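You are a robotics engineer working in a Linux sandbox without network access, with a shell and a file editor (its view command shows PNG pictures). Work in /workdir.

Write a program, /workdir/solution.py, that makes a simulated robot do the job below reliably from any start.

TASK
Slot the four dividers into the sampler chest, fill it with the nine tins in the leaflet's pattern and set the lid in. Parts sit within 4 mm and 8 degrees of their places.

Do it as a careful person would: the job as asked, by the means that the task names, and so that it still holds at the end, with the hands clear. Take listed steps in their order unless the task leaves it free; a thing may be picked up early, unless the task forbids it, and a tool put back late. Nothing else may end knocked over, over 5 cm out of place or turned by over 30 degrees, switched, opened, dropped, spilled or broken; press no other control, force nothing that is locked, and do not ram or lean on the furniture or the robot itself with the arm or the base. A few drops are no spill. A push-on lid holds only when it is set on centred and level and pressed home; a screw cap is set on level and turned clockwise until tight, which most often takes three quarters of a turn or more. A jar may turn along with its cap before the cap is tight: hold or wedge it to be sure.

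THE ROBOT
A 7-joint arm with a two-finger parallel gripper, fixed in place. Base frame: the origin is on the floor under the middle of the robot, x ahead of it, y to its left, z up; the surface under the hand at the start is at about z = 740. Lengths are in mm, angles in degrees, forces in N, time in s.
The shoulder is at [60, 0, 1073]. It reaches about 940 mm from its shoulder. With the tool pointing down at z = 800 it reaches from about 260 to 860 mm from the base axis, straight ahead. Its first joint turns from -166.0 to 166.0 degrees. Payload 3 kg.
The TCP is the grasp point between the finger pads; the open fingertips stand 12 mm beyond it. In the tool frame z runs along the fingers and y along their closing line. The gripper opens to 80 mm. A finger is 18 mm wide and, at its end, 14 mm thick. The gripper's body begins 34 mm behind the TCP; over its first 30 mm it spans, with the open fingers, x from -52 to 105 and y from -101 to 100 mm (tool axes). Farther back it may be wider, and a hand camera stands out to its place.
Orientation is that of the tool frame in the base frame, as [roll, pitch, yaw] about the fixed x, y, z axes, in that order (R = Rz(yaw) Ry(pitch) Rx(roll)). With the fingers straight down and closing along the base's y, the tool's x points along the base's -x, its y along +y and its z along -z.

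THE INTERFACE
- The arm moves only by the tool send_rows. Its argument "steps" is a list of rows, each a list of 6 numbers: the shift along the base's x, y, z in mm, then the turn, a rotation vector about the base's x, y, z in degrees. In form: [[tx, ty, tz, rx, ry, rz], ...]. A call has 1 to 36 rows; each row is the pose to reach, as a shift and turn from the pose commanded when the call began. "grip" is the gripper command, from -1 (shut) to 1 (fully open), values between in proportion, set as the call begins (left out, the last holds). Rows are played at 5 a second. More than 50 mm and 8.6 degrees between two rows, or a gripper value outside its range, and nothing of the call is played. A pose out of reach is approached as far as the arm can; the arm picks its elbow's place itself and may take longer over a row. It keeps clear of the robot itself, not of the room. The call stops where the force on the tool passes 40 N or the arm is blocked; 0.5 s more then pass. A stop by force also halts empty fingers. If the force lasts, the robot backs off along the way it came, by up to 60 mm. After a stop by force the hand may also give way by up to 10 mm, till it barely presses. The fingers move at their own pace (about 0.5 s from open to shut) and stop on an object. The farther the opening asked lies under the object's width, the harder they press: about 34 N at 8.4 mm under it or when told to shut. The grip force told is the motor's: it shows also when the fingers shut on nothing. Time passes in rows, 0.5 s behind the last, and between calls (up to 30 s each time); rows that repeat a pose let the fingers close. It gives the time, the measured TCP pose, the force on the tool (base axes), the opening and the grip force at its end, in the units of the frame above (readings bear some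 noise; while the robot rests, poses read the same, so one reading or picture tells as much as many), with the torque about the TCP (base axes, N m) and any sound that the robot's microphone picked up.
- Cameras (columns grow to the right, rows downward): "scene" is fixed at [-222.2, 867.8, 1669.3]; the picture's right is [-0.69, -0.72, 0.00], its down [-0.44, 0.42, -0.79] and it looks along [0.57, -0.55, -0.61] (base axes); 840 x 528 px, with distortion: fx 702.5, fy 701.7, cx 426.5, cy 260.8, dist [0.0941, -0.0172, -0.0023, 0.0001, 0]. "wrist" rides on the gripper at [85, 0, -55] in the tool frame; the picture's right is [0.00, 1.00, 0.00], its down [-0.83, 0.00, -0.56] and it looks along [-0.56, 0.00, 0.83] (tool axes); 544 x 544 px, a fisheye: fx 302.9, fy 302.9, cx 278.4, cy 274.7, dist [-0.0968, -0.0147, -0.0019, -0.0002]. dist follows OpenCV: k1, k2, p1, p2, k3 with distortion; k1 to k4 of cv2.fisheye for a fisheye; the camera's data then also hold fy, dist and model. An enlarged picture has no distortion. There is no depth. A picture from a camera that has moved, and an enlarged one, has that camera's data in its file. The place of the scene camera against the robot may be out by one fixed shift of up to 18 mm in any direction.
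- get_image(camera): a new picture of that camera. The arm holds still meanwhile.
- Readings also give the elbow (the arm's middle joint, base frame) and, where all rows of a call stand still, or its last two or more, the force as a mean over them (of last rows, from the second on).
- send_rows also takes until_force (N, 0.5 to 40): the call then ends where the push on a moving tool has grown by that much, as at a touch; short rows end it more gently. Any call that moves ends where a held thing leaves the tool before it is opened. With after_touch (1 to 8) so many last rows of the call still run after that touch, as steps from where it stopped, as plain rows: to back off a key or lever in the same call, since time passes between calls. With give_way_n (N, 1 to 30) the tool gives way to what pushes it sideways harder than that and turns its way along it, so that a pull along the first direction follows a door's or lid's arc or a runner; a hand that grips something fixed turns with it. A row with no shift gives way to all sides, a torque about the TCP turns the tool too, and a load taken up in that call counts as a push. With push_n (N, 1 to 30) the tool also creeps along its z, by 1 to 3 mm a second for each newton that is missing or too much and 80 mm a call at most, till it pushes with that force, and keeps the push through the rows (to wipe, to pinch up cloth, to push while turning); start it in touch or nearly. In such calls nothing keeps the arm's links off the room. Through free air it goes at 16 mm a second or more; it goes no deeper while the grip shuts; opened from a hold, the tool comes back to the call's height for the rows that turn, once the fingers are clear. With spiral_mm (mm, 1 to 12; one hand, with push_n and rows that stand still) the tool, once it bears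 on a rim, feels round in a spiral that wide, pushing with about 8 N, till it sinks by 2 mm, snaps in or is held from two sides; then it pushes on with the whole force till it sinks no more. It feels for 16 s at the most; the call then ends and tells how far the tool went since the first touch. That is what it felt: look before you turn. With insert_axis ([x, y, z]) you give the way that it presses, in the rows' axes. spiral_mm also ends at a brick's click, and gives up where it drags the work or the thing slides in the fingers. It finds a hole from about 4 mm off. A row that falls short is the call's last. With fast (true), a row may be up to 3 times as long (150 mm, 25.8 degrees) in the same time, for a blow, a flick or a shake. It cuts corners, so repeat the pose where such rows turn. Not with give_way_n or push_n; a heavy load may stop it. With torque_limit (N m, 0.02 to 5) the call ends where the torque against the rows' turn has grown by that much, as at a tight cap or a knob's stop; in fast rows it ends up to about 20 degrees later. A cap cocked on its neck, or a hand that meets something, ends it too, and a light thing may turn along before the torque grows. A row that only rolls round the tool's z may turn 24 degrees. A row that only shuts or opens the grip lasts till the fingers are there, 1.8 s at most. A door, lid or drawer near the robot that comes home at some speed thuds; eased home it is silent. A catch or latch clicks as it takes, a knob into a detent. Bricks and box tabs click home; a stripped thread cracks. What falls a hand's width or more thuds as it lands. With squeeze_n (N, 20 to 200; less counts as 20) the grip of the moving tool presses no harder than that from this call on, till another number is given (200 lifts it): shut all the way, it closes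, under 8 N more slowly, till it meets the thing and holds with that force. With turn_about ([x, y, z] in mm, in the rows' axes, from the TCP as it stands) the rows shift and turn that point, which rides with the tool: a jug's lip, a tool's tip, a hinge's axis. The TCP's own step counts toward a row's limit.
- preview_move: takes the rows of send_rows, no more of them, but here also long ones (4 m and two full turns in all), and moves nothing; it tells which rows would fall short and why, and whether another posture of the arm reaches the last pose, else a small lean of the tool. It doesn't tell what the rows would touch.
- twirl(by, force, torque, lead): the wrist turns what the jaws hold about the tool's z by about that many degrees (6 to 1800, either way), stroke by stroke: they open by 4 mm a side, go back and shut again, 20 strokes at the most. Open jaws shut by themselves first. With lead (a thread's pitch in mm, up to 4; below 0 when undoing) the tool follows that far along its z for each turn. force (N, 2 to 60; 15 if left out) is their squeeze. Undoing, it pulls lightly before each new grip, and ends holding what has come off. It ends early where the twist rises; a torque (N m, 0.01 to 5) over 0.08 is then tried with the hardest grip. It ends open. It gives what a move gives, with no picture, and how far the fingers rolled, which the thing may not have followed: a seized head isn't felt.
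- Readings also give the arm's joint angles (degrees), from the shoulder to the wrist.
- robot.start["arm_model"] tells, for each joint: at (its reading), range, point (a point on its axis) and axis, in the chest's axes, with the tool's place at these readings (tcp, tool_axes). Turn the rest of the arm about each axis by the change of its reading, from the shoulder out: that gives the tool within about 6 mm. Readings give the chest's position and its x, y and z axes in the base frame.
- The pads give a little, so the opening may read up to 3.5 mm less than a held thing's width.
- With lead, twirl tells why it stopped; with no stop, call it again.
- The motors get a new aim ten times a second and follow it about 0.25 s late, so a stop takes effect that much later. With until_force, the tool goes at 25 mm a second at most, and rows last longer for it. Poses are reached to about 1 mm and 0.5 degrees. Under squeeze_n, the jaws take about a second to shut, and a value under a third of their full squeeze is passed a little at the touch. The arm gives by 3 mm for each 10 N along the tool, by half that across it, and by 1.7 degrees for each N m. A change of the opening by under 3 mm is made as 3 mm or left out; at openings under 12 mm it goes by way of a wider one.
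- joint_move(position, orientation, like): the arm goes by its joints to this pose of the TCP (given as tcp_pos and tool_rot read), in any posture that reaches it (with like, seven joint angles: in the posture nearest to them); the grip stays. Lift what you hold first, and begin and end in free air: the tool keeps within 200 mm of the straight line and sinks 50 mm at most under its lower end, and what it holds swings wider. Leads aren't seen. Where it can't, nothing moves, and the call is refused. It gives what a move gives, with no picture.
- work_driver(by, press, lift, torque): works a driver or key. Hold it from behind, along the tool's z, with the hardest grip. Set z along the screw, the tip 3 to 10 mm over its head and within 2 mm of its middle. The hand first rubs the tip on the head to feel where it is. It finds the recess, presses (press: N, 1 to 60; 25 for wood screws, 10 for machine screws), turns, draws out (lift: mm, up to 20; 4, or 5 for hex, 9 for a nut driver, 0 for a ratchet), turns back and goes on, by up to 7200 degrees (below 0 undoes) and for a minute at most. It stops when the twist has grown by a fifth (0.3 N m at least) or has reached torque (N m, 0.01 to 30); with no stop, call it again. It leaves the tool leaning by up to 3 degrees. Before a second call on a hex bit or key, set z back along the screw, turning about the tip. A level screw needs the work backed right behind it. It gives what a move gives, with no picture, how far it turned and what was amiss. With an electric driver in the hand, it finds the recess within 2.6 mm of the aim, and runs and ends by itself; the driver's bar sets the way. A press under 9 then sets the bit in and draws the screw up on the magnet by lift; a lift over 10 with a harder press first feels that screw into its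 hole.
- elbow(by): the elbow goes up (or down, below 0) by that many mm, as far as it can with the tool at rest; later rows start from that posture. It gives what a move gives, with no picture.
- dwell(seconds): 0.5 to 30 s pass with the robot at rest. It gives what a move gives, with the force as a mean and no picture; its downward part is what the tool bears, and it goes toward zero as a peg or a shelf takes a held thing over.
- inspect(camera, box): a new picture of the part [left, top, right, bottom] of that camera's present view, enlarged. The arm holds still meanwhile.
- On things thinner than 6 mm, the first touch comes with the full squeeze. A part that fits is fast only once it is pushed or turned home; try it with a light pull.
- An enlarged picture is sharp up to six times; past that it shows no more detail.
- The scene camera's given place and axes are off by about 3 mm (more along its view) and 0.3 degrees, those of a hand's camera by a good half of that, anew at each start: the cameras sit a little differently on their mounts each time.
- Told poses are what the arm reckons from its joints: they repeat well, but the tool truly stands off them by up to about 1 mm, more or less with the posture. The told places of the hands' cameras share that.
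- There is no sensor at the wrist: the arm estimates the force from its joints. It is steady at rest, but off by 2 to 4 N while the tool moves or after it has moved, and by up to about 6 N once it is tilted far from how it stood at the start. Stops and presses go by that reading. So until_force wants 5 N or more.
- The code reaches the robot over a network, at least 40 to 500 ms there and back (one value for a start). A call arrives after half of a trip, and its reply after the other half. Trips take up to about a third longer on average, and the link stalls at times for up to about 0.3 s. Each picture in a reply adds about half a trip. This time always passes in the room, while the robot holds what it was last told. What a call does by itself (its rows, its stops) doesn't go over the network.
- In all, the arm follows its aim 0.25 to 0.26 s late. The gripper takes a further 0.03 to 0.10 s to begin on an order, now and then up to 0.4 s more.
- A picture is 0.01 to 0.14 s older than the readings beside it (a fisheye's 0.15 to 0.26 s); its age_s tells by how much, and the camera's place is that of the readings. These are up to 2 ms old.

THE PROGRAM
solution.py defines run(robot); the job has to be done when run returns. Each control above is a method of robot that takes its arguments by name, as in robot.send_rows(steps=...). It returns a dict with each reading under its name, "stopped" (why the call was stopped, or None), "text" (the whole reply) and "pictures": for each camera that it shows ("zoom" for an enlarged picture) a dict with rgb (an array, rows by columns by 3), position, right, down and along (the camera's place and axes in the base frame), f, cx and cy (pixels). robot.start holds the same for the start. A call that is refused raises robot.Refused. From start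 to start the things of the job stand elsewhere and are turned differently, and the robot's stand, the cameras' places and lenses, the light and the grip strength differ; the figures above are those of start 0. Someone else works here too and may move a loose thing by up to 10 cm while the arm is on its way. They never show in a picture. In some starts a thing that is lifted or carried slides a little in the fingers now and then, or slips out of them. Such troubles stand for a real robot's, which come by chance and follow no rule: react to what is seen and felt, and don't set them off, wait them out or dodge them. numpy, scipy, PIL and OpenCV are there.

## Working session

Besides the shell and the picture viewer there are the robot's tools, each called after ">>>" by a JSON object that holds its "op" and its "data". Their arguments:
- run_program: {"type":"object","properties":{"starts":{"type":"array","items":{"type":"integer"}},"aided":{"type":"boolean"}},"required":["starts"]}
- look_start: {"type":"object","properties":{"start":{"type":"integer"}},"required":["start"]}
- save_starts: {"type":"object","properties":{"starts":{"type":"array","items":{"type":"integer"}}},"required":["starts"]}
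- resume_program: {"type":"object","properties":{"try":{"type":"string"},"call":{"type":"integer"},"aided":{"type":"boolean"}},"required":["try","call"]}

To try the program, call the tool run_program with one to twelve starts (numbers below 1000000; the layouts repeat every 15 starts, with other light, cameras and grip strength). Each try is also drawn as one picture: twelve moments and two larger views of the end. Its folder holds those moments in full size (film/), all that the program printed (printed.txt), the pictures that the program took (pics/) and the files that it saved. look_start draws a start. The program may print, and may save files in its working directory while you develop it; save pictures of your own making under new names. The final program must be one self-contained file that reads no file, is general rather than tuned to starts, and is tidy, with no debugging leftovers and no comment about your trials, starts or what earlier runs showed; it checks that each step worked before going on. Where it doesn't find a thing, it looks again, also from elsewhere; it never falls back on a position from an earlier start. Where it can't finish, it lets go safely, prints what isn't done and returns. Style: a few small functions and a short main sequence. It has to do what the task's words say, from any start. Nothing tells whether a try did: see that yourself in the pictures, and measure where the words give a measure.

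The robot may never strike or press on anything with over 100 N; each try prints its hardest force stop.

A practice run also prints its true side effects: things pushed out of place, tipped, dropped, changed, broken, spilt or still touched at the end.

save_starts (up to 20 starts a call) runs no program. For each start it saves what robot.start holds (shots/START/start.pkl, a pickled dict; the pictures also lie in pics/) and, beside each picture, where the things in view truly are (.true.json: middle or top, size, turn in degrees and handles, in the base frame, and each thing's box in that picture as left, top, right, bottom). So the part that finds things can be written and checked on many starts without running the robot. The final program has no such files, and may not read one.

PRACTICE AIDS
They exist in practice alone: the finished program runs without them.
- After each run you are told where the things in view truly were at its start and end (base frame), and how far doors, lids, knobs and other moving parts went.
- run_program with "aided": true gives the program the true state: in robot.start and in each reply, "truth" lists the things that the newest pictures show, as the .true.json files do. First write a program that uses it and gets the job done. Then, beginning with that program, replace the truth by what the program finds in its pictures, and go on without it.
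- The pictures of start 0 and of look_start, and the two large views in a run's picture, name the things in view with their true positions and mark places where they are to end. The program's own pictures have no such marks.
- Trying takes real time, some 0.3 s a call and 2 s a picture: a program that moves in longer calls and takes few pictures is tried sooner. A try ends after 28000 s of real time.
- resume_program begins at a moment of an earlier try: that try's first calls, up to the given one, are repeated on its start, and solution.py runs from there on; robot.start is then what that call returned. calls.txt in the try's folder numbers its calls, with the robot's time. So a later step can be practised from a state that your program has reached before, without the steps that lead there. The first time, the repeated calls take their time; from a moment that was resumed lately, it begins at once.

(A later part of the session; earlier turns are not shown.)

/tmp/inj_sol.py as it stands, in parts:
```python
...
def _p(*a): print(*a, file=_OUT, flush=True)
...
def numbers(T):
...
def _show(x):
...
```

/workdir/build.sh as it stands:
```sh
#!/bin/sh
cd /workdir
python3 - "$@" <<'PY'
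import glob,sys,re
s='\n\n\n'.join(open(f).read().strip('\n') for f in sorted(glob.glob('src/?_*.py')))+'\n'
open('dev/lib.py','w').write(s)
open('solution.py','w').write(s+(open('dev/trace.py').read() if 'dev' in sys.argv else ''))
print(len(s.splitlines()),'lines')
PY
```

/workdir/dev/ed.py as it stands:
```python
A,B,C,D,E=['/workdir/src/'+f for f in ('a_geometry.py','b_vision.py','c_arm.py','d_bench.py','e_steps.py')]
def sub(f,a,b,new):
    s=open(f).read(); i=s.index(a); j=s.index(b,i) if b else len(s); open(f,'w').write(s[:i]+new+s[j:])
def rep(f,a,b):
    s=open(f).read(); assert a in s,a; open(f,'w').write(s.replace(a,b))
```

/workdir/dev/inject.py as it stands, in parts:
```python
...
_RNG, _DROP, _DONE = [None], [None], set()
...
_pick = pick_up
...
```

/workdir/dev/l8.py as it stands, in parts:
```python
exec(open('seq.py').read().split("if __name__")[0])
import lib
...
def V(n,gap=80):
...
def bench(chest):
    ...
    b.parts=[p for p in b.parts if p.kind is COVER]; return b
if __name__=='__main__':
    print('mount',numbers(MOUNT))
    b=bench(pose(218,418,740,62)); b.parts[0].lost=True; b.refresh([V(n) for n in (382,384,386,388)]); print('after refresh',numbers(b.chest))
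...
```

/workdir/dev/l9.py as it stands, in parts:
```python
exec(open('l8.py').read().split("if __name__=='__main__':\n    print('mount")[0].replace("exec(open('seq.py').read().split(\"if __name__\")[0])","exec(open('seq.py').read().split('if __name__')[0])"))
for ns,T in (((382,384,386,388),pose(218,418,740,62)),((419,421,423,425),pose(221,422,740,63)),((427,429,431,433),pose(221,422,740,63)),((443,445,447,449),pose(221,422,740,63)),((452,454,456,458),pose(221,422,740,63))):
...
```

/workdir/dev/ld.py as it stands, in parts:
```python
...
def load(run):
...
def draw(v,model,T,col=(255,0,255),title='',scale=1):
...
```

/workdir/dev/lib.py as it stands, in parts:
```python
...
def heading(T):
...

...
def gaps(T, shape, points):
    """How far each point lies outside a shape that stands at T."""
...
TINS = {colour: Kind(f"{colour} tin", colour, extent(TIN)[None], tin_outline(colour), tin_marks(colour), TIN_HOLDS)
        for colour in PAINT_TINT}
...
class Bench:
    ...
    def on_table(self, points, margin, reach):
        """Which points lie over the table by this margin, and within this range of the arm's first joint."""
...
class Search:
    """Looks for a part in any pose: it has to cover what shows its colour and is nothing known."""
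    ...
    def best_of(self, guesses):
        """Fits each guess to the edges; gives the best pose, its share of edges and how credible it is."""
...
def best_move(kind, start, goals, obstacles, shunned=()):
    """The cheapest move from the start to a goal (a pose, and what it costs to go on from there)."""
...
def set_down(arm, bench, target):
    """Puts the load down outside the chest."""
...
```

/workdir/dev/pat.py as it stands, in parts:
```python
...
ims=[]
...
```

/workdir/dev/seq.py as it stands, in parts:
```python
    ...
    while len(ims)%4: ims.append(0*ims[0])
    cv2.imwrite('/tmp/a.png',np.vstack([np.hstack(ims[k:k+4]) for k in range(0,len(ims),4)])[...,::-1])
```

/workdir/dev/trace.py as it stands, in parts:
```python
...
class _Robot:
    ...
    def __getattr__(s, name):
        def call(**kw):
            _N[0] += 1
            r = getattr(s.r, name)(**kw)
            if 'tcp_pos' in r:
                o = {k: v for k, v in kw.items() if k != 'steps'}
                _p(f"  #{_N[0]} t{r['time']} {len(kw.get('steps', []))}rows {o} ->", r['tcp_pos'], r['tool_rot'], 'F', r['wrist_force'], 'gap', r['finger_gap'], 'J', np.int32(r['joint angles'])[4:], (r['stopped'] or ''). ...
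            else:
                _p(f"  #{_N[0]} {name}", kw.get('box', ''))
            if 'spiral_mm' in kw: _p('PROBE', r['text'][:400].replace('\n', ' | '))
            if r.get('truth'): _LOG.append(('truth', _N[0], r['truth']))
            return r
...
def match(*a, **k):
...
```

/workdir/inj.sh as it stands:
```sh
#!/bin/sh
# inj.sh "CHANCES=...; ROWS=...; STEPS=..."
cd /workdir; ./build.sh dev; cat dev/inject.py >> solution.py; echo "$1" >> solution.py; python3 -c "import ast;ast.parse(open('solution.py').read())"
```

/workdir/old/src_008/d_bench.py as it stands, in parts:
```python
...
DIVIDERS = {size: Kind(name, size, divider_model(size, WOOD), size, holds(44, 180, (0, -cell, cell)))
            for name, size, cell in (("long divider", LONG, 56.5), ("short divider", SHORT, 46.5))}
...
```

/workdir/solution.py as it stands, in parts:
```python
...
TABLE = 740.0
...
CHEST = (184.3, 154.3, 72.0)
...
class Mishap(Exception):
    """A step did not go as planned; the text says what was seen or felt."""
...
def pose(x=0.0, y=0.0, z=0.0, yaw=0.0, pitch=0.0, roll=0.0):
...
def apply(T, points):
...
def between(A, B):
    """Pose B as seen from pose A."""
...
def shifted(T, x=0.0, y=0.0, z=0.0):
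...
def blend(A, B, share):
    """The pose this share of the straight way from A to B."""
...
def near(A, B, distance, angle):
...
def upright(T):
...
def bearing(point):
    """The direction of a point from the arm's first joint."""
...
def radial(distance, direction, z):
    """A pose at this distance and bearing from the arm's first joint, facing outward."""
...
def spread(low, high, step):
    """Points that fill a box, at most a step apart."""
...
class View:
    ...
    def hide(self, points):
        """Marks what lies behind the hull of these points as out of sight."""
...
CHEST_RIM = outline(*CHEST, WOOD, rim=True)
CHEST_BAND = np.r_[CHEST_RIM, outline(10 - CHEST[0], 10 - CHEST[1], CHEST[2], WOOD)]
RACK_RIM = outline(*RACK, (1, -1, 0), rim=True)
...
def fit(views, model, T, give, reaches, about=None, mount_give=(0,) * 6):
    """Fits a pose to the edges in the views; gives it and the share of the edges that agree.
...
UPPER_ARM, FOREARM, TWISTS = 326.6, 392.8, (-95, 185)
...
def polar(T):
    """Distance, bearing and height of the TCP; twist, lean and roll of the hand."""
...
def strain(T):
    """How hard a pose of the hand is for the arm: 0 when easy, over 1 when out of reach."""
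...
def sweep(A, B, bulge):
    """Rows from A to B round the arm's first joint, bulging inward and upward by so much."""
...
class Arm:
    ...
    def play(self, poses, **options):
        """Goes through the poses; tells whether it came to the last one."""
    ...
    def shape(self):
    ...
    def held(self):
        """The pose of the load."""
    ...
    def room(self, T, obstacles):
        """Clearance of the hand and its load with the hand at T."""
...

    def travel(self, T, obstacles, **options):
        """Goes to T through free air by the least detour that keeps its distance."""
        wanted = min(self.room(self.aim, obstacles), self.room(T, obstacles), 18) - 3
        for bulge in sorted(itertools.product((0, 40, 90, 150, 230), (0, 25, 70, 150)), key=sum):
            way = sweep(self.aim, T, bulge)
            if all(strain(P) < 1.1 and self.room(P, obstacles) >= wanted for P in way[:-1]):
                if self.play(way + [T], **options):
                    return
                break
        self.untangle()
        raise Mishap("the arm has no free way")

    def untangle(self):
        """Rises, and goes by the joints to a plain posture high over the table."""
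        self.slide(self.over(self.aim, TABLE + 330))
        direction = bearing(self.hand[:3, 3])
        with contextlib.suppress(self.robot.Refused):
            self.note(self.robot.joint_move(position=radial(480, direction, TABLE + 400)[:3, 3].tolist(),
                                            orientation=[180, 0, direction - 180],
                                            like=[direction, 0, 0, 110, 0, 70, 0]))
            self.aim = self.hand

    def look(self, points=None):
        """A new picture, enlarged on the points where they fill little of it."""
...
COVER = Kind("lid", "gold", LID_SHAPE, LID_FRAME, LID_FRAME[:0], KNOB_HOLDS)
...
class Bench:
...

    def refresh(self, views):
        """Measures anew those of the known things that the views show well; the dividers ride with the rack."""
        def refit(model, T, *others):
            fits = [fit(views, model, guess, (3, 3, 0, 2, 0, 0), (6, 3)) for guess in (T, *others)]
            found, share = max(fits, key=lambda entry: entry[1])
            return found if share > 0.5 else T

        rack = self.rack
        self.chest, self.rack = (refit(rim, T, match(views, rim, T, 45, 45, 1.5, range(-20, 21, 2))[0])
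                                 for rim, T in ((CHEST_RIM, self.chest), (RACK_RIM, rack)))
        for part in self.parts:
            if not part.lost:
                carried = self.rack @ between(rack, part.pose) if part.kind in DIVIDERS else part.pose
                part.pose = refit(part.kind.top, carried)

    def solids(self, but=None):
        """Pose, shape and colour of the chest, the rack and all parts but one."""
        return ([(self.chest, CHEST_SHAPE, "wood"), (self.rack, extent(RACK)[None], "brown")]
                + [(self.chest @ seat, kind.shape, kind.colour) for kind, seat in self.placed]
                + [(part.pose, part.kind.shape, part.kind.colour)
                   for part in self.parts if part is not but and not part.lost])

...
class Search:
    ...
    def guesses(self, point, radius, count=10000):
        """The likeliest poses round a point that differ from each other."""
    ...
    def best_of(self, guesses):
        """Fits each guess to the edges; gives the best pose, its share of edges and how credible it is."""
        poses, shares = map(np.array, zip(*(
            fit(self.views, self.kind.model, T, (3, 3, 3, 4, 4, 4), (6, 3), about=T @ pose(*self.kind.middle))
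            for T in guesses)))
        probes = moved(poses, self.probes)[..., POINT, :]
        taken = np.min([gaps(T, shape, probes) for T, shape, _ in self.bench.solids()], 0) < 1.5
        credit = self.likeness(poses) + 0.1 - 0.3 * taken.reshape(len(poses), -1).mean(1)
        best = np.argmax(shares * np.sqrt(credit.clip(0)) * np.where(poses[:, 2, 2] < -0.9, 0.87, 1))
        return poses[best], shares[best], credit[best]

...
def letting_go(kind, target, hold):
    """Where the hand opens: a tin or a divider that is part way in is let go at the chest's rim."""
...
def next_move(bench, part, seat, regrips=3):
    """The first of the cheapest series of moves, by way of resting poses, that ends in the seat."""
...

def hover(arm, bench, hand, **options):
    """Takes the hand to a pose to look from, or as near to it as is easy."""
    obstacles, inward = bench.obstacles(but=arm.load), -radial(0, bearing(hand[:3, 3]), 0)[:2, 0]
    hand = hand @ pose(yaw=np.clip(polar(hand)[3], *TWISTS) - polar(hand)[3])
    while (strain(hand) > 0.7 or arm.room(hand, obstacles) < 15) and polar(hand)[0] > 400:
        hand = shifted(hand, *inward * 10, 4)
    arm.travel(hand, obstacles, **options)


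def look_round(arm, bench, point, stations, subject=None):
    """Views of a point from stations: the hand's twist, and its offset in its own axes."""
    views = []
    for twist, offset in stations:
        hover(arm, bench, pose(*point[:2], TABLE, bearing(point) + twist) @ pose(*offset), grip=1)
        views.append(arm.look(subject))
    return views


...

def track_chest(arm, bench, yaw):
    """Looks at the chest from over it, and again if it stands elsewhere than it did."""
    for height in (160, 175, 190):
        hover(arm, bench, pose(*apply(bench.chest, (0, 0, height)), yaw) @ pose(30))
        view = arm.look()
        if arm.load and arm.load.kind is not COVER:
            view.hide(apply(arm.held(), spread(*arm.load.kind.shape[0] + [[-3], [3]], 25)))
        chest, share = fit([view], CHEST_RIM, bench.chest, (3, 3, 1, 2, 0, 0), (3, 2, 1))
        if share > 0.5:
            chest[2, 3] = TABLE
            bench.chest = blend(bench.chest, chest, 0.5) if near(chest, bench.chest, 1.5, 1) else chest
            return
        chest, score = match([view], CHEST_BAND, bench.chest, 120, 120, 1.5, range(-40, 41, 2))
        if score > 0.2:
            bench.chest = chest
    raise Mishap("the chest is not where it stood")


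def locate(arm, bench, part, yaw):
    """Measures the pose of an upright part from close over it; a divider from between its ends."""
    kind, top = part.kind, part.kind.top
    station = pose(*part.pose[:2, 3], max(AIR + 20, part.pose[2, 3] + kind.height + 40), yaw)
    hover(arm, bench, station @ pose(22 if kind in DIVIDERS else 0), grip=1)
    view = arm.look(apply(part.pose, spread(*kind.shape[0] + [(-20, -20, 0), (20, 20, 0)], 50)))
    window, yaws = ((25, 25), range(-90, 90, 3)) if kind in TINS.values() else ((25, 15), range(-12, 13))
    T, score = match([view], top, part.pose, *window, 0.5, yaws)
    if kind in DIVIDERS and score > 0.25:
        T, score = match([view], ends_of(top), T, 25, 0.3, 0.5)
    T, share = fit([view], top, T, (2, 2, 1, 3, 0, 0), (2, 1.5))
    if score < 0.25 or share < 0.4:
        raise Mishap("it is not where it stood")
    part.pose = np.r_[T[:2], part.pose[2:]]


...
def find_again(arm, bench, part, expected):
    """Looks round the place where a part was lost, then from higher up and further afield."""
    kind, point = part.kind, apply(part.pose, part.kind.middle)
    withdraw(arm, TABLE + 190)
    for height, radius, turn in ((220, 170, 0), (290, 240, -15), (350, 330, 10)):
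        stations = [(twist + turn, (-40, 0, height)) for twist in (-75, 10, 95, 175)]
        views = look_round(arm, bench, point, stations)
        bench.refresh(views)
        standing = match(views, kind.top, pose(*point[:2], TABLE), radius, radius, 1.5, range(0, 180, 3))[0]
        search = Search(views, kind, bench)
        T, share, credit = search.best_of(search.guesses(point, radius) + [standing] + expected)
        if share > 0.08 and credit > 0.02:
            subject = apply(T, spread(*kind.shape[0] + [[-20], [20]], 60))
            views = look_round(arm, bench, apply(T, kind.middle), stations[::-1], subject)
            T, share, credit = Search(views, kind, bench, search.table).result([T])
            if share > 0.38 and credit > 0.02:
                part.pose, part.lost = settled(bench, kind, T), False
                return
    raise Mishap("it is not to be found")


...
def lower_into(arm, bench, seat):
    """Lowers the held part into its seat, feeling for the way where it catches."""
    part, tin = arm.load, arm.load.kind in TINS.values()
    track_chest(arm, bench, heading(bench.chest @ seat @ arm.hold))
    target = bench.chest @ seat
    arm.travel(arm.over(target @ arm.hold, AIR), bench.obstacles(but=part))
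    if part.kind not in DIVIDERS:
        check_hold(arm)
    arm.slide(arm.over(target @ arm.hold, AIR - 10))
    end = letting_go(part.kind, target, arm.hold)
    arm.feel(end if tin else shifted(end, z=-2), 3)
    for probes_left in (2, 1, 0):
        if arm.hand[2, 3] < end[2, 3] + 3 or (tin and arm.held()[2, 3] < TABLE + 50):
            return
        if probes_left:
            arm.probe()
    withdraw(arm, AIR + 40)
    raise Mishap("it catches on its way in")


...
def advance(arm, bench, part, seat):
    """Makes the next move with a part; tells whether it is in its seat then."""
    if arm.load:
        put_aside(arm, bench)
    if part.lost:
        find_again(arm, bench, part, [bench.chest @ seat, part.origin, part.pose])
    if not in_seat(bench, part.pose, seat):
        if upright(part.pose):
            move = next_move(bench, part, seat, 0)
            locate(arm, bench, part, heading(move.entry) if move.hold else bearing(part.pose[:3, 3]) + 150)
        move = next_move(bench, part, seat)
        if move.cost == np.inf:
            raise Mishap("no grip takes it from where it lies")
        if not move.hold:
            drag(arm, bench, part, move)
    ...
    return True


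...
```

```bash
cd /workdir; PYTHONPATH=dev python3 - <<'E'
from ed import *
sub(E,'def hover(','def look_round(','''def hover(arm, bench, hand, **options):
    """Takes the hand to a pose to look from; where that is not easy, higher and nearer to the middle of its reach."""
    obstacles, outward = bench.obstacles(but=arm.load), radial(0, bearing(hand[:3, 3]), 0)[:2, 0]
    hand = hand @ pose(yaw=np.clip(polar(hand)[3], *TWISTS) - polar(hand)[3])
    while (strain(hand) > 0.7 or arm.room(hand, obstacles) < 15) and hand[2, 3] < TABLE + 480:
        hand = shifted(hand, *outward * np.clip(450 - polar(hand)[0], -10, 10), 4)
    arm.travel(hand, obstacles, **options)


''')
sub(E,'def track_chest(','def locate(','''def track_chest(arm, bench, yaw):
    """Measures the chest's pose from over it, and again if it stands well off where it did."""
    for height in (160, 175, 190, 205):
        hover(arm, bench, pose(*apply(bench.chest, (0, 0, height)), yaw) @ pose(30))
        view, before = arm.look(), bench.chest
        if arm.load and arm.load.kind is not COVER:
            view.hide(apply(arm.held(), spread(*arm.load.kind.shape[0] + [[-3], [3]], 25)))
        chest, score = match([view], CHEST_BAND, before, 120, 120, 1.5, range(-40, 41, 2))
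        chest, share = fit([view], CHEST_RIM, chest, (3, 3, 1, 2, 0, 0), (3, 2, 1))
        chest[2, 3] = TABLE
        if score > 0.2:
            bench.chest = blend(before, chest, 0.5) if near(chest, before, 1.5, 1) else chest
            if share > 0.5 and near(chest, before, 20, 10):
                return
    raise Mishap("the chest is not where it stood")


''')
rep(E,'''        standing = match(views, kind.top, pose(*point[:2], TABLE), radius, radius, 1.5, range(0, 180, 3))[0]
''','''        standing = [match(views, kind.top, pose(*point[:2], TABLE + z), radius, radius, 1.5, range(0, 180, 3))[0]
                    for z in (0, CHEST[2] - 2)]
''')
rep(E,"search.guesses(point, radius) + [standing] + expected","search.guesses(point, radius) + standing + expected")
rep(E,'''        if arm.hand[2, 3] < end[2, 3] + 3 or (tin and arm.held()[2, 3] < TABLE + 50):''','''        if arm.hand[2, 3] < end[2, 3] + slack or (tin and arm.held()[2, 3] < TABLE + 50):''')
rep(E,'''    end = letting_go(part.kind, target, arm.hold)
''','''    end, slack = letting_go(part.kind, target, arm.hold), 1.5 if part.kind is COVER else 3
''')
rep(E,'''        if upright(part.pose):
            move = next_move(bench, part, seat, 0)''','''        if upright(part.pose) and (part.kind is not COVER or part.pose[2, 3] < TABLE + 30):
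            move = next_move(bench, part, seat, 0)''')
rep(D,'''        best = np.argmax(shares * np.sqrt''','''        if self.kind is COVER:  # its gold is close to the chest's wood, so clear edges vouch for it as well
            credit = np.maximum(credit, shares - 0.65)
        best = np.argmax(shares * np.sqrt''')
sub(D,'    def refresh(','    def solids(','''    def refresh(self, views):
        """Measures anew those of the known things that near views show well; the dividers ride with the rack."""
        def refit(model, T, *others):
            close = [view for view in views if np.hypot(*(view.seat - T)[:2, 3]) < 330]
            fits = [fit(close, model, guess, (3, 3, 0, 2, 0, 0), (6, 3)) for guess in (T, *others) if len(close) > 1]
            return max([(T, 0.5)] + fits, key=lambda entry: entry[1])[0]

        rack = self.rack
        self.chest, self.rack = (refit(rim, T, match(views, rim, T, 45, 45, 1.5, range(-20, 21, 2))[0])
                                 for rim, T in ((CHEST_RIM, self.chest), (RACK_RIM, rack)))
        for part in self.parts:
            if not part.lost:
                carried = self.rack @ between(rack, part.pose) if part.kind in DIVIDERS else part.pose
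                part.pose = refit(part.kind.top, carried)

''')
sub(C,'    def travel(','    def untangle(','''    def free_way(self, T, obstacles):
        """The rows to T by the least detour that keeps its distance from the obstacles, if there is one."""
        wanted = min(self.room(self.aim, obstacles), self.room(T, obstacles), 18) - 3
        for bulge in sorted(itertools.product((0, 40, 90, 150, 230), (0, 25, 70, 150)), key=sum):
            way = sweep(self.aim, T, bulge)
            if all(strain(P) < 1.1 and self.room(P, obstacles) >= wanted for P in way[:-1]):
                return way + [T]
        return None

    def travel(self, T, obstacles, **options):
        """Goes to T through free air; where that fails, once more from a plain posture."""
        for _ in range(2):
            if (way := self.free_way(T, obstacles)) and self.play(way, **options):
                return
            self.untangle()
        raise Mishap("the arm has no free way")

''')
E
sed -i "s/np.int32(r\['joint angles'\])\[4:\]/np.int32(r['joint angles'])/" dev/trace.py
./build.sh; awk 'length>120' solution.py; cd dev; python3 u1.py; python3 l8.py; cat nb.py
```

```text
1377 lines
import 0.7647125720977783 [1592, 1596, 2448, 2448, 2448, 220]
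80 yrgryrgry 4s err 5.0 bare 3231 plan 1s 2.2/0 2.2/0 2.3/0 1.9/0 1.4/0 1.2/0 0.9/0 1.2/0 0.8/0 1.1/0 2.2/12 1.6/0 1.5/0 1.6/12
81 yrgryrgry 3s err 3.1 bare 2338 plan 2s 2.3/0 2.3/0 2.4/0 2.1/0 1.1/0 1.1/0 1.2/0 0.9/0 1.2/0 1.1/0 1.3/0 1.4/0 10.5/-22 3.1/30
mount [ 0.96 -0.62 -0.34 -0.01  0.   -0.05]
after refresh [218. 418. 740.  62.   0.   0.]
404 fit [218.19 417.73 739.67  62.16   0.     0.  ] 0.677570093457944
404 fit [215.77 413.06 739.91  62.21   0.     0.  ] 0.5161290322580645
404 match+fit [218.18 417.72 739.69  62.16   0.     0.  ] 0.6869158878504673
locate 435 [222.24 424.98 810.    62.     0.     0.  ] 0.43272125720977783
[222.47 424.84 810.14  61.72   0.     0.  ] 0.44148936170212766
(419, 421, 423, 425) chest [220.86 422.13 740.    63.28] true guess [214.39 410.83 809.35  62.92   2.78   0.12] 0.9 0.25 search [170. 227. 809.  24. 163. -11.] 0.0 0.1
(427, 429, 431, 433) chest [220.73 422.06 740.    63.47] true guess [214.36 410.85 809.77  63.14   2.73  -0.08] 0.95 0.37 search [197. 253. 868. -26.  94.  61.] 0.61 0.13
(443, 445, 447, 449) chest [221.   422.23 740.    63.24] true guess [215.28 409.97 809.18  63.23   2.77   0.05] 0.89 0.24 search [ 312.  257.  822.  101. -180.    0.] 0.0 0.1
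(452, 454, 456, 458) chest [220.93 421.79 740.    63.28] true guess [215.16 409.47 808.82  63.19   2.67  -0.01] 0.92 0.27 search [ 203.  316.  885.  -42. -177.  -79.] 0.0 0.1
(460, 462, 464, 466) chest [220.98 421.93 740.    63.3 ] true guess [214.94 409.55 809.    63.21   2.61  -0.14] 0.82 0.17 search [222. 424. 807.  63.   3.  -1.] 0.59 -0.06
from ld import *
import lib
L=load('021_start133'); b=Bench([view(x) for x in L[:4]],radial(640,bearing(L[1].hand[:3,3])+11,TABLE)); steps=assembly_steps(b.pattern)
p=min((p for p in b.parts if p.kind in TINS.values()),key=lambda p:np.linalg.norm(p.pose[:2,3]-[369,265]))
for r in (270,285,300,320,340,360):
    out=[]
    for yaw in range(0,180,20):
        p.pose=radial(r,40,TABLE)@pose(yaw=yaw); m=next_move(b,p,steps[11][1],1); out.append(f'{m.cost:.0f}'+(f'/{strain(m.entry):.1f}' if m.hold else ''))
    print(r,*out)
```

```bash
cd /workdir/dev; cat > l10.py <<'E'
exec(open('l8.py').read().split("if __name__=='__main__':\n    print('mount")[0].replace("exec(open('seq.py').read().split(\"if __name__\")[0])","exec(open('seq.py').read().split('if __name__')[0])"))
b=bench(pose(221,422,740,63)); b.parts[0].lost=True; true=pose(214.5,410.5,809.4,63,2.7); ims=[]
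for ns,rad in (((419,421,423,425),170),((443,445,447,449),170),((452,454,456,458),240),((460,462,464,466),330)):
    views=[V(n) for n in ns]; pt=np.array([221,422,820.])
    st=[match(views,COVER.top,pose(*pt[:2],TABLE+z),rad,rad,1.5,range(0,180,3)) for z in (0,70)]
    print(ns,[(numbers(T)[:4].round(),round(s,2)) for T,s in st])
    S=Search(views,COVER,b); G=S.guesses(pt,rad); print('  guesses',[numbers(g).round() for g in G])
    T,sh,cr=S.best_of(G+[T for T,s in st]+[b.chest@pose(z=66)]); print('  ->',numbers(T).round(1),round(sh,2),round(cr,2), 'table',S.table)
    v=views[1]; a=draw(v,COVER.model,true); e=np.uint8(np.clip(S.evidence[1]*120+110,0,255)); ims.append(np.vstack([cv2.resize(a,(380,380)),cv2.resize(np.dstack([e]*3),(380,380))]))
cv2.imwrite('/tmp/a.png',np.hstack(ims)[...,::-1])
E
python3 l10.py
```

```text
(419, 421, 423, 425) [(array([209., 413., 740., 153.]), 0.21), (array([214., 409., 810.,  63.]), 0.61)]
  guesses [array([ 155.,  311.,  837.,  -51., -132.,  -43.]), array([  45.,  353.,  822.,  161., -180.,    0.]), array([ 231.,  331.,  822., -155.,  180.,    0.]), array([ 262.,  358.,  822., -113.,  180.,    0.])]
  -> [214.4 410.8 809.3  62.9   2.8   0.1] 0.9 0.25 table [4.57 4.75 4.56]
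(443, 445, 447, 449) [(array([244., 451., 740., 153.]), 0.18), (array([215., 409., 810.,  63.]), 0.62)]
  guesses [array([ 195.,  309.,  801.,  -61., -158.,  -23.]), array([ 222.,  342.,  835., -110.,  104.,    9.]), array([245., 377., 822., -32., 180.,   0.]), array([138., 406., 823.,  17., 172.,   1.])]
  -> [215.3 409.9 809.2  63.2   2.8   0.1] 0.89 0.24 table [4.54 4.72 4.53]
(452, 454, 456, 458) [(array([225., 390., 740.,  63.]), 0.25), (array([216., 409., 810.,  63.]), 0.66)]
  guesses [array([ 118.,  418.,  845., -161.,  102.,  -16.]), array([ 208.,  223.,  855.,   40., -154.,   -1.]), array([ 242.,  287.,  822.,   17., -120.,    5.]), array([254., 241., 822.,  87., 180.,   0.])]
  -> [215.2 409.5 808.8  63.2   2.7  -0. ] 0.92 0.27 table [4.62 4.8  4.61]
(460, 462, 464, 466) [(array([ 75., 144., 740.,  -0.]), 0.18), (array([214., 409., 810.,  63.]), 0.68)]
  guesses []
  -> [214.9 409.5 809.   63.2   2.6  -0.2] 0.81 0.16 table [4.51 4.7  4.51]
```

View /tmp/a.png

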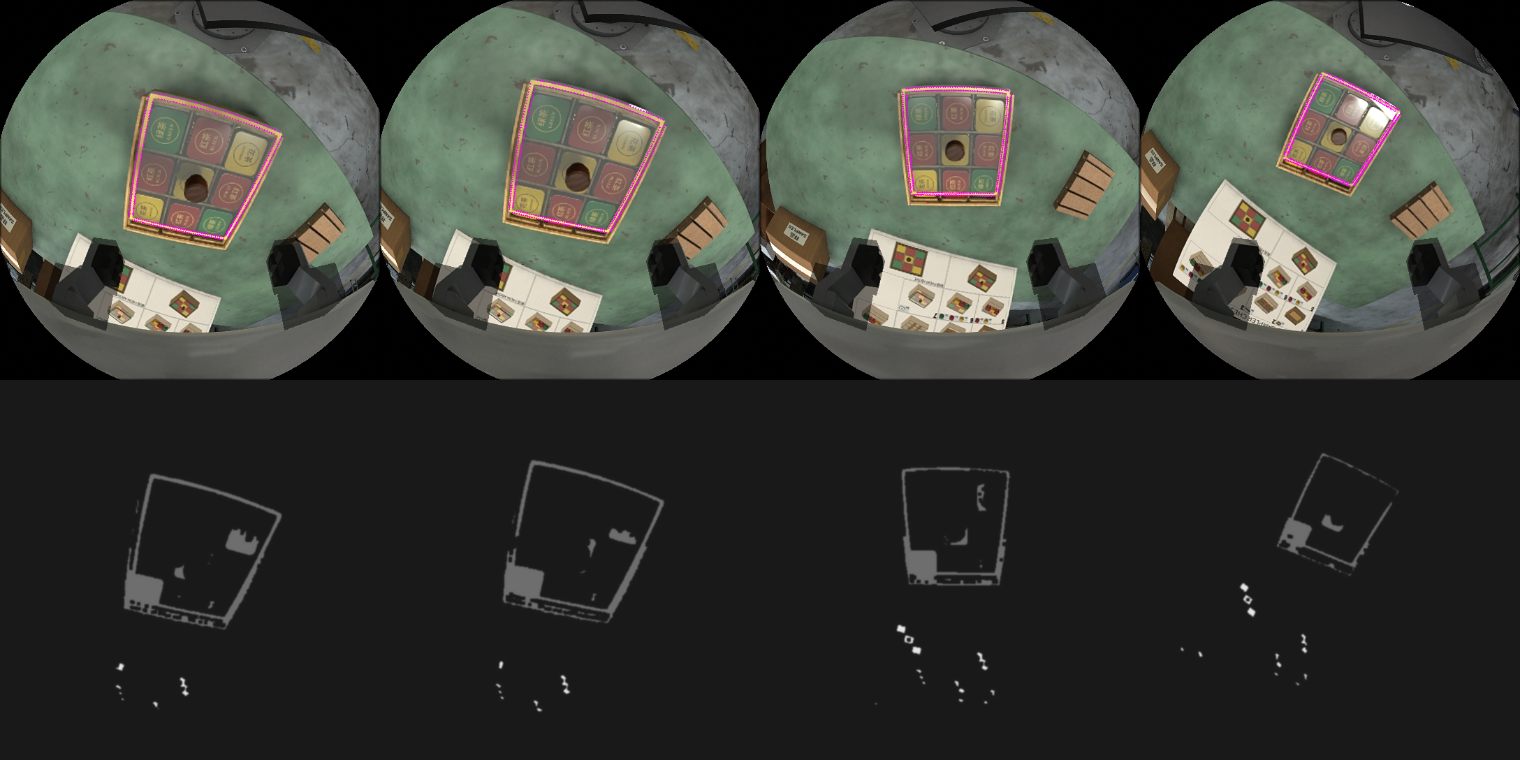

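```bash
cd /workdir; cat >> dev/inject.py <<'E'
NEAR = 0
_install, _handiest, _NEXT = install, handiest, [None]
def handiest(bench, kind, seat):
    p, _NEXT[0] = _NEXT[0], None
    return p or _handiest(bench, kind, seat)
def install(arm, bench, kind, seat):
    if kind in TINS.values() and _RNG[0].random() < NEAR:
        R = _RNG[0]; part = _handiest(bench, kind, seat); obstacles = bench.obstacles(but=part)
        spots = [radial(R.uniform(285, 345), R.uniform(0, 110), TABLE) @ pose(yaw=R.uniform(0, 180)) for _ in range(400)]
        spots = [T for T in spots if bench.on_table(T[:3, 3], 15, (0, 900)) and gaps(T, kind.shape, obstacles).min() > 25]
        spots.sort(key=lambda T: polar(T)[0])
        _p('INJECT near', len(spots))
        try:
            if spots:
                locate(arm, bench, part, heading(next_move(bench, part, seat, 0).entry))
                move = best_move(kind, part.pose, [(T, 1) for T in spots[:3]], obstacles)
                if move.hold:
                    _pick(arm, bench, part, move); set_down(arm, bench, move.target)
                    _p('INJECT put at', _show(move.target), polar(move.target)[0])
                    out = radial(0, bearing(move.target[:3, 3]) + R.uniform(-50, 50), 0)[:2, 0]
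                    part.pose = shifted(part.pose, *out * R.uniform(40, 95)); _NEXT[0] = part
        except Mishap as m:
            _p('INJECT failed', m); part.lost = True; _NEXT[0] = part
    return _install(arm, bench, kind, seat)
E
./inj.sh "CHANCES=dict(divider=0,tin=0,lid=1); ROWS=(3,22); STEPS=(0,1,2,3,4,8,12,13); OFFSET=0; NEAR=1"
```

```text
1377 lines
```

>>> {"op": "run_program", "data": {"starts": [163,178,153,154,155,156], "aided": true}}

```text
start 163: the program ran to its end; ended at 578 s after 280 calls; force stops 1, the hardest at 40 N; side effects: none; picture: runs/028_start163/film.png
truly, at the start (base frame, mm): sampler chest middle [220.0, 410.0, 776.0], turned -118.0 degrees; long divider middle [2.0, 655.0, 774.0], turned -45.0 degrees; short divider middle [-54.0, 599.0, 774.0], turned -45.0 degrees; long divider middle [31.0, 684.0, 774.0], turned -45.0 degrees; short divider middle [-26.0, 627.0, 774.0], turned -45.0 degrees; sampler tin middle [663.0, 294.0, 769.0], turned -33.0 degrees; sampler tin middle [24.0, 497.0, 769.0], turned 47.0 degrees; sampler tin middle [293.0, 573.0, 769.0], turned -108.0 degrees; sampler tin middle [460.0, 136.0, 769.0], turned 89.0 degrees; sampler tin middle [551.0, 431.0, 769.0], turned 140.0 degrees; sampler tin middle [369.0, 265.0, 769.0], turned -129.0 degrees; sampler tin middle [591.0, 214.0, 769.0], turned 178.0 degrees; sampler tin middle [432.0, 338.0, 769.0], turned 176.0 degrees; sampler tin middle [438.0, 476.0, 769.0], turned -64.0 degrees; chest lid middle [79.0, 806.0, 755.0], turned 133.0 degrees; divider stand middle [-12.0, 641.0, 751.0], turned -45.0 degrees
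truly, at the end (base frame, mm): sampler chest middle [218.0, 411.0, 776.0], turned -119.0 degrees; long divider middle [197.0, 422.0, 771.0], turned -118.0 degrees; short divider middle [204.0, 387.0, 771.0], turned -29.0 degrees; long divider middle [238.0, 400.0, 771.0], turned -119.0 degrees; short divider middle [232.0, 436.0, 771.0], turned -28.0 degrees; sampler tin middle [291.0, 233.0, 769.0], turned -45.0 degrees; sampler tin middle [24.0, 497.0, 769.0], turned 47.0 degrees; sampler tin middle [293.0, 573.0, 769.0], turned -108.0 degrees; sampler tin middle [460.0, 136.0, 769.0], turned 89.0 degrees; sampler tin middle [285.0, 439.0, 774.0], turned 60.0 degrees; sampler tin middle [217.0, 411.0, 774.0], turned -119.0 degrees; sampler tin middle [591.0, 214.0, 769.0], turned 178.0 degrees; sampler tin middle [432.0, 338.0, 769.0], turned 176.0 degrees; sampler tin middle [151.0, 384.0, 774.0], turned 61.0 degrees; chest lid middle [218.0, 412.0, 820.0], turned -119.0 degrees; divider stand middle [-11.0, 641.0, 751.0], turned -45.0 degrees
yellow tin: it has slid in the fingers
lid: it left the fingers
The chest is assembled.

start 178: the program ran to its end; ended at 625 s after 267 calls; force stops 0; side effects: none; picture: runs/028_start178/film.png
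truly, at the start (base frame, mm): sampler chest middle [220.0, 410.0, 776.0], turned -118.0 degrees; long divider middle [2.0, 655.0, 774.0], turned -45.0 degrees; short divider middle [-54.0, 599.0, 774.0], turned -45.0 degrees; long divider middle [30.0, 684.0, 774.0], turned -45.0 degrees; short divider middle [-26.0, 627.0, 774.0], turned -45.0 degrees; sampler tin middle [663.0, 294.0, 769.0], turned -33.0 degrees; sampler tin middle [24.0, 497.0, 769.0], turned 47.0 degrees; sampler tin middle [292.0, 573.0, 769.0], turned -108.0 degrees; sampler tin middle [460.0, 136.0, 769.0], turned 89.0 degrees; sampler tin middle [550.0, 431.0, 769.0], turned 140.0 degrees; sampler tin middle [369.0, 266.0, 769.0], turned -129.0 degrees; sampler tin middle [591.0, 215.0, 769.0], turned 178.0 degrees; sampler tin middle [432.0, 338.0, 769.0], turned 176.0 degrees; sampler tin middle [438.0, 476.0, 769.0], turned -64.0 degrees; chest lid middle [78.0, 807.0, 755.0], turned 133.0 degrees; divider stand middle [-12.0, 641.0, 751.0], turned -45.0 degrees
truly, at the end (base frame, mm): sampler chest middle [220.0, 411.0, 776.0], turned -119.0 degrees; long divider middle [200.0, 422.0, 771.0], turned -119.0 degrees; short divider middle [207.0, 386.0, 771.0], turned -29.0 degrees; long divider middle [240.0, 400.0, 771.0], turned -119.0 degrees; short divider middle [233.0, 436.0, 771.0], turned -29.0 degrees; sampler tin middle [220.0, 411.0, 774.0], turned 62.0 degrees; sampler tin middle [24.0, 497.0, 769.0], turned 47.0 degrees; sampler tin middle [292.0, 573.0, 769.0], turned -108.0 degrees; sampler tin middle [460.0, 136.0, 769.0], turned 89.0 degrees; sampler tin middle [289.0, 438.0, 774.0], turned -119.0 degrees; sampler tin middle [369.0, 266.0, 769.0], turned -129.0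 degrees; sampler tin middle [591.0, 215.0, 769.0], turned 178.0 degrees; sampler tin middle [432.0, 338.0, 769.0], turned 176.0 degrees; sampler tin middle [152.0, 385.0, 774.0], turned 61.0 degrees; chest lid middle [220.0, 411.0, 820.0], turned 61.0 degrees; divider stand middle [-12.0, 641.0, 751.0], turned -45.0 degrees
yellow tin: it is not where it stood
yellow tin: it is not where it stood
yellow tin: the fingers shut to 0.0 mm
lid: it left the fingers
The chest is assembled.

start 153: the program ran to its end; ended at 313 s after 182 calls; force stops 0; side effects: none; picture: runs/028_start153/film.png
truly, at the start (base frame, mm): sampler chest middle [417.0, 471.0, 776.0], turned -45.0 degrees; long divider middle [146.0, 612.0, 774.0], turned -16.0 degrees; short divider middle [124.0, 535.0, 774.0], turned -16.0 degrees; long divider middle [157.0, 650.0, 774.0], turned -16.0 degrees; short divider middle [135.0, 573.0, 774.0], turned -16.0 degrees; sampler tin middle [792.0, 350.0, 769.0], turned 69.0 degrees; sampler tin middle [644.0, 466.0, 769.0], turned 137.0 degrees; sampler tin middle [537.0, 280.0, 769.0], turned -41.0 degrees; sampler tin middle [687.0, 275.0, 769.0], turned 81.0 degrees; sampler tin middle [485.0, 329.0, 769.0], turned 34.0 degrees; sampler tin middle [488.0, 144.0, 769.0], turned 95.0 degrees; sampler tin middle [550.0, 384.0, 769.0], turned -94.0 degrees; sampler tin middle [267.0, 453.0, 769.0], turned 130.0 degrees; sampler tin middle [523.0, 563.0, 769.0], turned -107.0 degrees; chest lid middle [293.0, 742.0, 755.0], turned 141.0 degrees
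truly, at the end (base frame, mm): sampler chest middle [417.0, 474.0, 776.0], turned -45.0 degrees; long divider middle [401.0, 458.0, 771.0], turned -45.0 degrees; short divider middle [438.0, 455.0, 771.0], turned -135.0 degrees; long divider middle [434.0, 491.0, 771.0], turned -45.0 degrees; short divider middle [398.0, 494.0, 771.0], turned -135.0 degrees; sampler tin middle [427.0, 402.0, 774.0], turned 136.0 degrees; sampler tin middle [644.0, 466.0, 769.0], turned 137.0 degrees; sampler tin middle [537.0, 280.0, 769.0], turned -41.0 degrees; sampler tin middle [687.0, 275.0, 769.0], turned 81.0 degrees; sampler tin middle [417.0, 475.0, 774.0], turned -45.0 degrees; sampler tin middle [488.0, 144.0, 769.0], turned 95.0 degrees; sampler tin middle [550.0, 384.0, 769.0], turned -94.0 degrees; sampler tin middle [267.0, 453.0, 769.0], turned 130.0 degrees; sampler tin middle [411.0, 548.0, 774.0], turned -44.0 degrees; chest lid middle [417.0, 474.0, 820.0], turned 135.0 degrees; divider stand middle [141.0, 593.0, 751.0], turned -16.0 degrees
lid: it left the fingers
The chest is assembled.

start 154: the program ran to its end; ended at 325 s after 184 calls; force stops 0; side effects: none; picture: runs/028_start154/film.png
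truly, at the start (base frame, mm): sampler chest middle [391.0, 502.0, 776.0], turned -40.0 degrees; long divider middle [96.0, 661.0, 774.0], turned -36.0 degrees; short divider middle [48.0, 596.0, 774.0], turned -36.0 degrees; long divider middle [119.0, 693.0, 774.0], turned -36.0 degrees; short divider middle [72.0, 628.0, 774.0], turned -36.0 degrees; sampler tin middle [587.0, 470.0, 769.0], turned 171.0 degrees; sampler tin middle [332.0, 363.0, 769.0], turned 117.0 degrees; sampler tin middle [744.0, 328.0, 769.0], turned 120.0 degrees; sampler tin middle [535.0, 404.0, 769.0], turned 166.0 degrees; sampler tin middle [657.0, 419.0, 769.0], turned -180.0 degrees; sampler tin middle [515.0, 210.0, 769.0], turned -16.0 degrees; sampler tin middle [230.0, 453.0, 769.0], turned 29.0 degrees; sampler tin middle [687.0, 163.0, 769.0], turned 19.0 degrees; sampler tin middle [482.0, 665.0, 769.0], turned -107.0 degrees; chest lid middle [272.0, 755.0, 755.0], turned 82.0 degrees
truly, at the end (base frame, mm): sampler chest middle [391.0, 503.0, 776.0], turned -40.0 degrees; long divider middle [376.0, 485.0, 771.0], turned -40.0 degrees; short divider middle [413.0, 486.0, 771.0], turned -130.0 degrees; long divider middle [406.0, 521.0, 771.0], turned -40.0 degrees; short divider middle [370.0, 522.0, 771.0], turned -130.0 degrees; sampler tin middle [392.0, 503.0, 774.0], turned 139.0 degrees; sampler tin middle [332.0, 363.0, 769.0], turned 117.0 degrees; sampler tin middle [744.0, 328.0, 769.0], turned 120.0 degrees; sampler tin middle [535.0, 404.0, 769.0], turned 166.0 degrees; sampler tin middle [378.0, 575.0, 774.0], turned 140.0 degrees; sampler tin middle [515.0, 210.0, 769.0], turned -16.0 degrees; sampler tin middle [230.0, 453.0, 769.0], turned 29.0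 degrees; sampler tin middle [687.0, 163.0, 769.0], turned 19.0 degrees; sampler tin middle [406.0, 432.0, 774.0], turned -40.0 degrees; chest lid middle [391.0, 503.0, 820.0], turned -40.0 degrees; leaflet middle [599.0, 781.0, 873.0], turned -44.0 degrees
lid: it left the fingers
The chest is assembled.

start 155: the program ran to its end; ended at 992 s after 296 calls; force stops 0; side effects: none; picture: runs/028_start155/film.png
truly, at the start (base frame, mm): sampler chest middle [508.0, 407.0, 776.0], turned -154.0 degrees; long divider middle [176.0, 533.0, 774.0], turned -33.0 degrees; short divider middle [132.0, 466.0, 774.0], turned -33.0 degrees; long divider middle [197.0, 566.0, 774.0], turned -33.0 degrees; short divider middle [154.0, 499.0, 774.0], turned -33.0 degrees; sampler tin middle [629.0, 169.0, 769.0], turned 69.0 degrees; sampler tin middle [547.0, 207.0, 769.0], turned -55.0 degrees; sampler tin middle [779.0, 63.0, 769.0], turned 158.0 degrees; sampler tin middle [572.0, 30.0, 769.0], turned -145.0 degrees; sampler tin middle [793.0, 261.0, 769.0], turned -146.0 degrees; sampler tin middle [487.0, 80.0, 769.0], turned -47.0 degrees; sampler tin middle [326.0, 267.0, 769.0], turned -100.0 degrees; sampler tin middle [445.0, 234.0, 769.0], turned 3.0 degrees; sampler tin middle [655.0, 273.0, 769.0], turned 118.0 degrees; chest lid middle [401.0, 701.0, 755.0], turned 9.0 degrees
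truly, at the end (base frame, mm): sampler chest middle [508.0, 407.0, 776.0], turned -154.0 degrees; long divider middle [276.0, 597.0, 774.0], turned -17.0 degrees; short divider middle [246.0, 523.0, 774.0], turned -17.0 degrees; long divider middle [279.0, 626.0, 763.0], turned -18.0 degrees; short divider middle [259.0, 561.0, 774.0], turned -18.0 degrees; sampler tin middle [629.0, 169.0, 769.0], turned 69.0 degrees; sampler tin middle [547.0, 207.0, 769.0], turned -55.0 degrees; sampler tin middle [779.0, 63.0, 769.0], turned 158.0 degrees; sampler tin middle [572.0, 30.0, 769.0], turned -145.0 degrees; sampler tin middle [793.0, 261.0, 769.0], turned -146.0 degrees; sampler tin middle [487.0, 80.0, 769.0], turned -47.0 degrees; sampler tin middle [326.0, 267.0, 769.0], turned -100.0 degrees; sampler tin middle [445.0, 234.0, 769.0], turned 3.0 degrees; sampler tin middle [655.0, 273.0, 769.0], turned 118.0 degrees; chest lid middle [430.0, 741.0, 755.0], turned 2.0 degrees; divider stand middle [265.0, 579.0, 751.0], turned -17.0 degrees
long divider: it left the fingers
long divider: the hand met something on its way down
long divider: the hand met something on its way down
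long divider: the hand met something on its way down
long divider: the fingers shut to 34.5 mm
long divider: the hand met something on its way down
long divider: the hand met something on its way down
long divider: the hand met something on its way down
Stopped: the long divider could not be put in. Not put in: long divider, long divider, short divider, short divider, yellow tin, yellow tin, yellow tin, lid

start 156: the program ran to its end; ended at 373 s after 184 calls; force stops 0; side effects: none; picture: runs/028_start156/film.png
truly, at the start (base frame, mm): sampler chest middle [601.0, -383.0, 776.0], turned 123.0 degrees; long divider middle [738.0, -133.0, 774.0], turned -106.0 degrees; short divider middle [661.0, -110.0, 774.0], turned -106.0 degrees; long divider middle [776.0, -144.0, 774.0], turned -106.0 degrees; short divider middle [699.0, -121.0, 774.0], turned -106.0 degrees; sampler tin middle [474.0, -243.0, 769.0], turned -163.0 degrees; sampler tin middle [577.0, -181.0, 769.0], turned -117.0 degrees; sampler tin middle [402.0, -317.0, 769.0], turned -36.0 degrees; sampler tin middle [219.0, -546.0, 769.0], turned 96.0 degrees; sampler tin middle [605.0, -680.0, 769.0], turned 156.0 degrees; sampler tin middle [321.0, -470.0, 769.0], turned 16.0 degrees; sampler tin middle [410.0, -426.0, 769.0], turned -135.0 degrees; sampler tin middle [299.0, -582.0, 769.0], turned -165.0 degrees; sampler tin middle [448.0, -643.0, 769.0], turned -42.0 degrees; chest lid middle [856.0, -280.0, 755.0], turned -44.0 degrees; divider stand middle [718.0, -127.0, 751.0], turned -106.0 degrees
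truly, at the end (base frame, mm): sampler chest middle [601.0, -382.0, 776.0], turned 123.0 degrees; long divider middle [582.0, -394.0, 771.0], turned 123.0 degrees; short divider middle [617.0, -406.0, 771.0], turned -148.0 degrees; long divider middle [622.0, -369.0, 771.0], turned 123.0 degrees; short divider middle [587.0, -357.0, 771.0], turned -147.0 degrees; sampler tin middle [603.0, -381.0, 774.0], turned -60.0 degrees; sampler tin middle [577.0, -181.0, 769.0], turned -117.0 degrees; sampler tin middle [402.0, -317.0, 769.0], turned -36.0 degrees; sampler tin middle [219.0, -546.0, 769.0], turned 96.0 degrees; sampler tin middle [594.0, -454.0, 774.0], turned 123.0 degrees; sampler tin middle [321.0, -470.0, 769.0], turned 16.0 degrees; sampler tin middle [410.0, -426.0, 769.0], turned -135.0 degrees; sampler tin middle [299.0, -582.0, 769.0], turned -165.0 degrees; sampler tin middle [611.0, -308.0, 774.0], turned -55.0 degrees; chest lid middle [602.0, -381.0, 820.0], turned 123.0 degrees; divider stand middle [718.0, -127.0, 751.0], turned -106.0 degrees
lid: it left the fingers
The chest is assembled.
```

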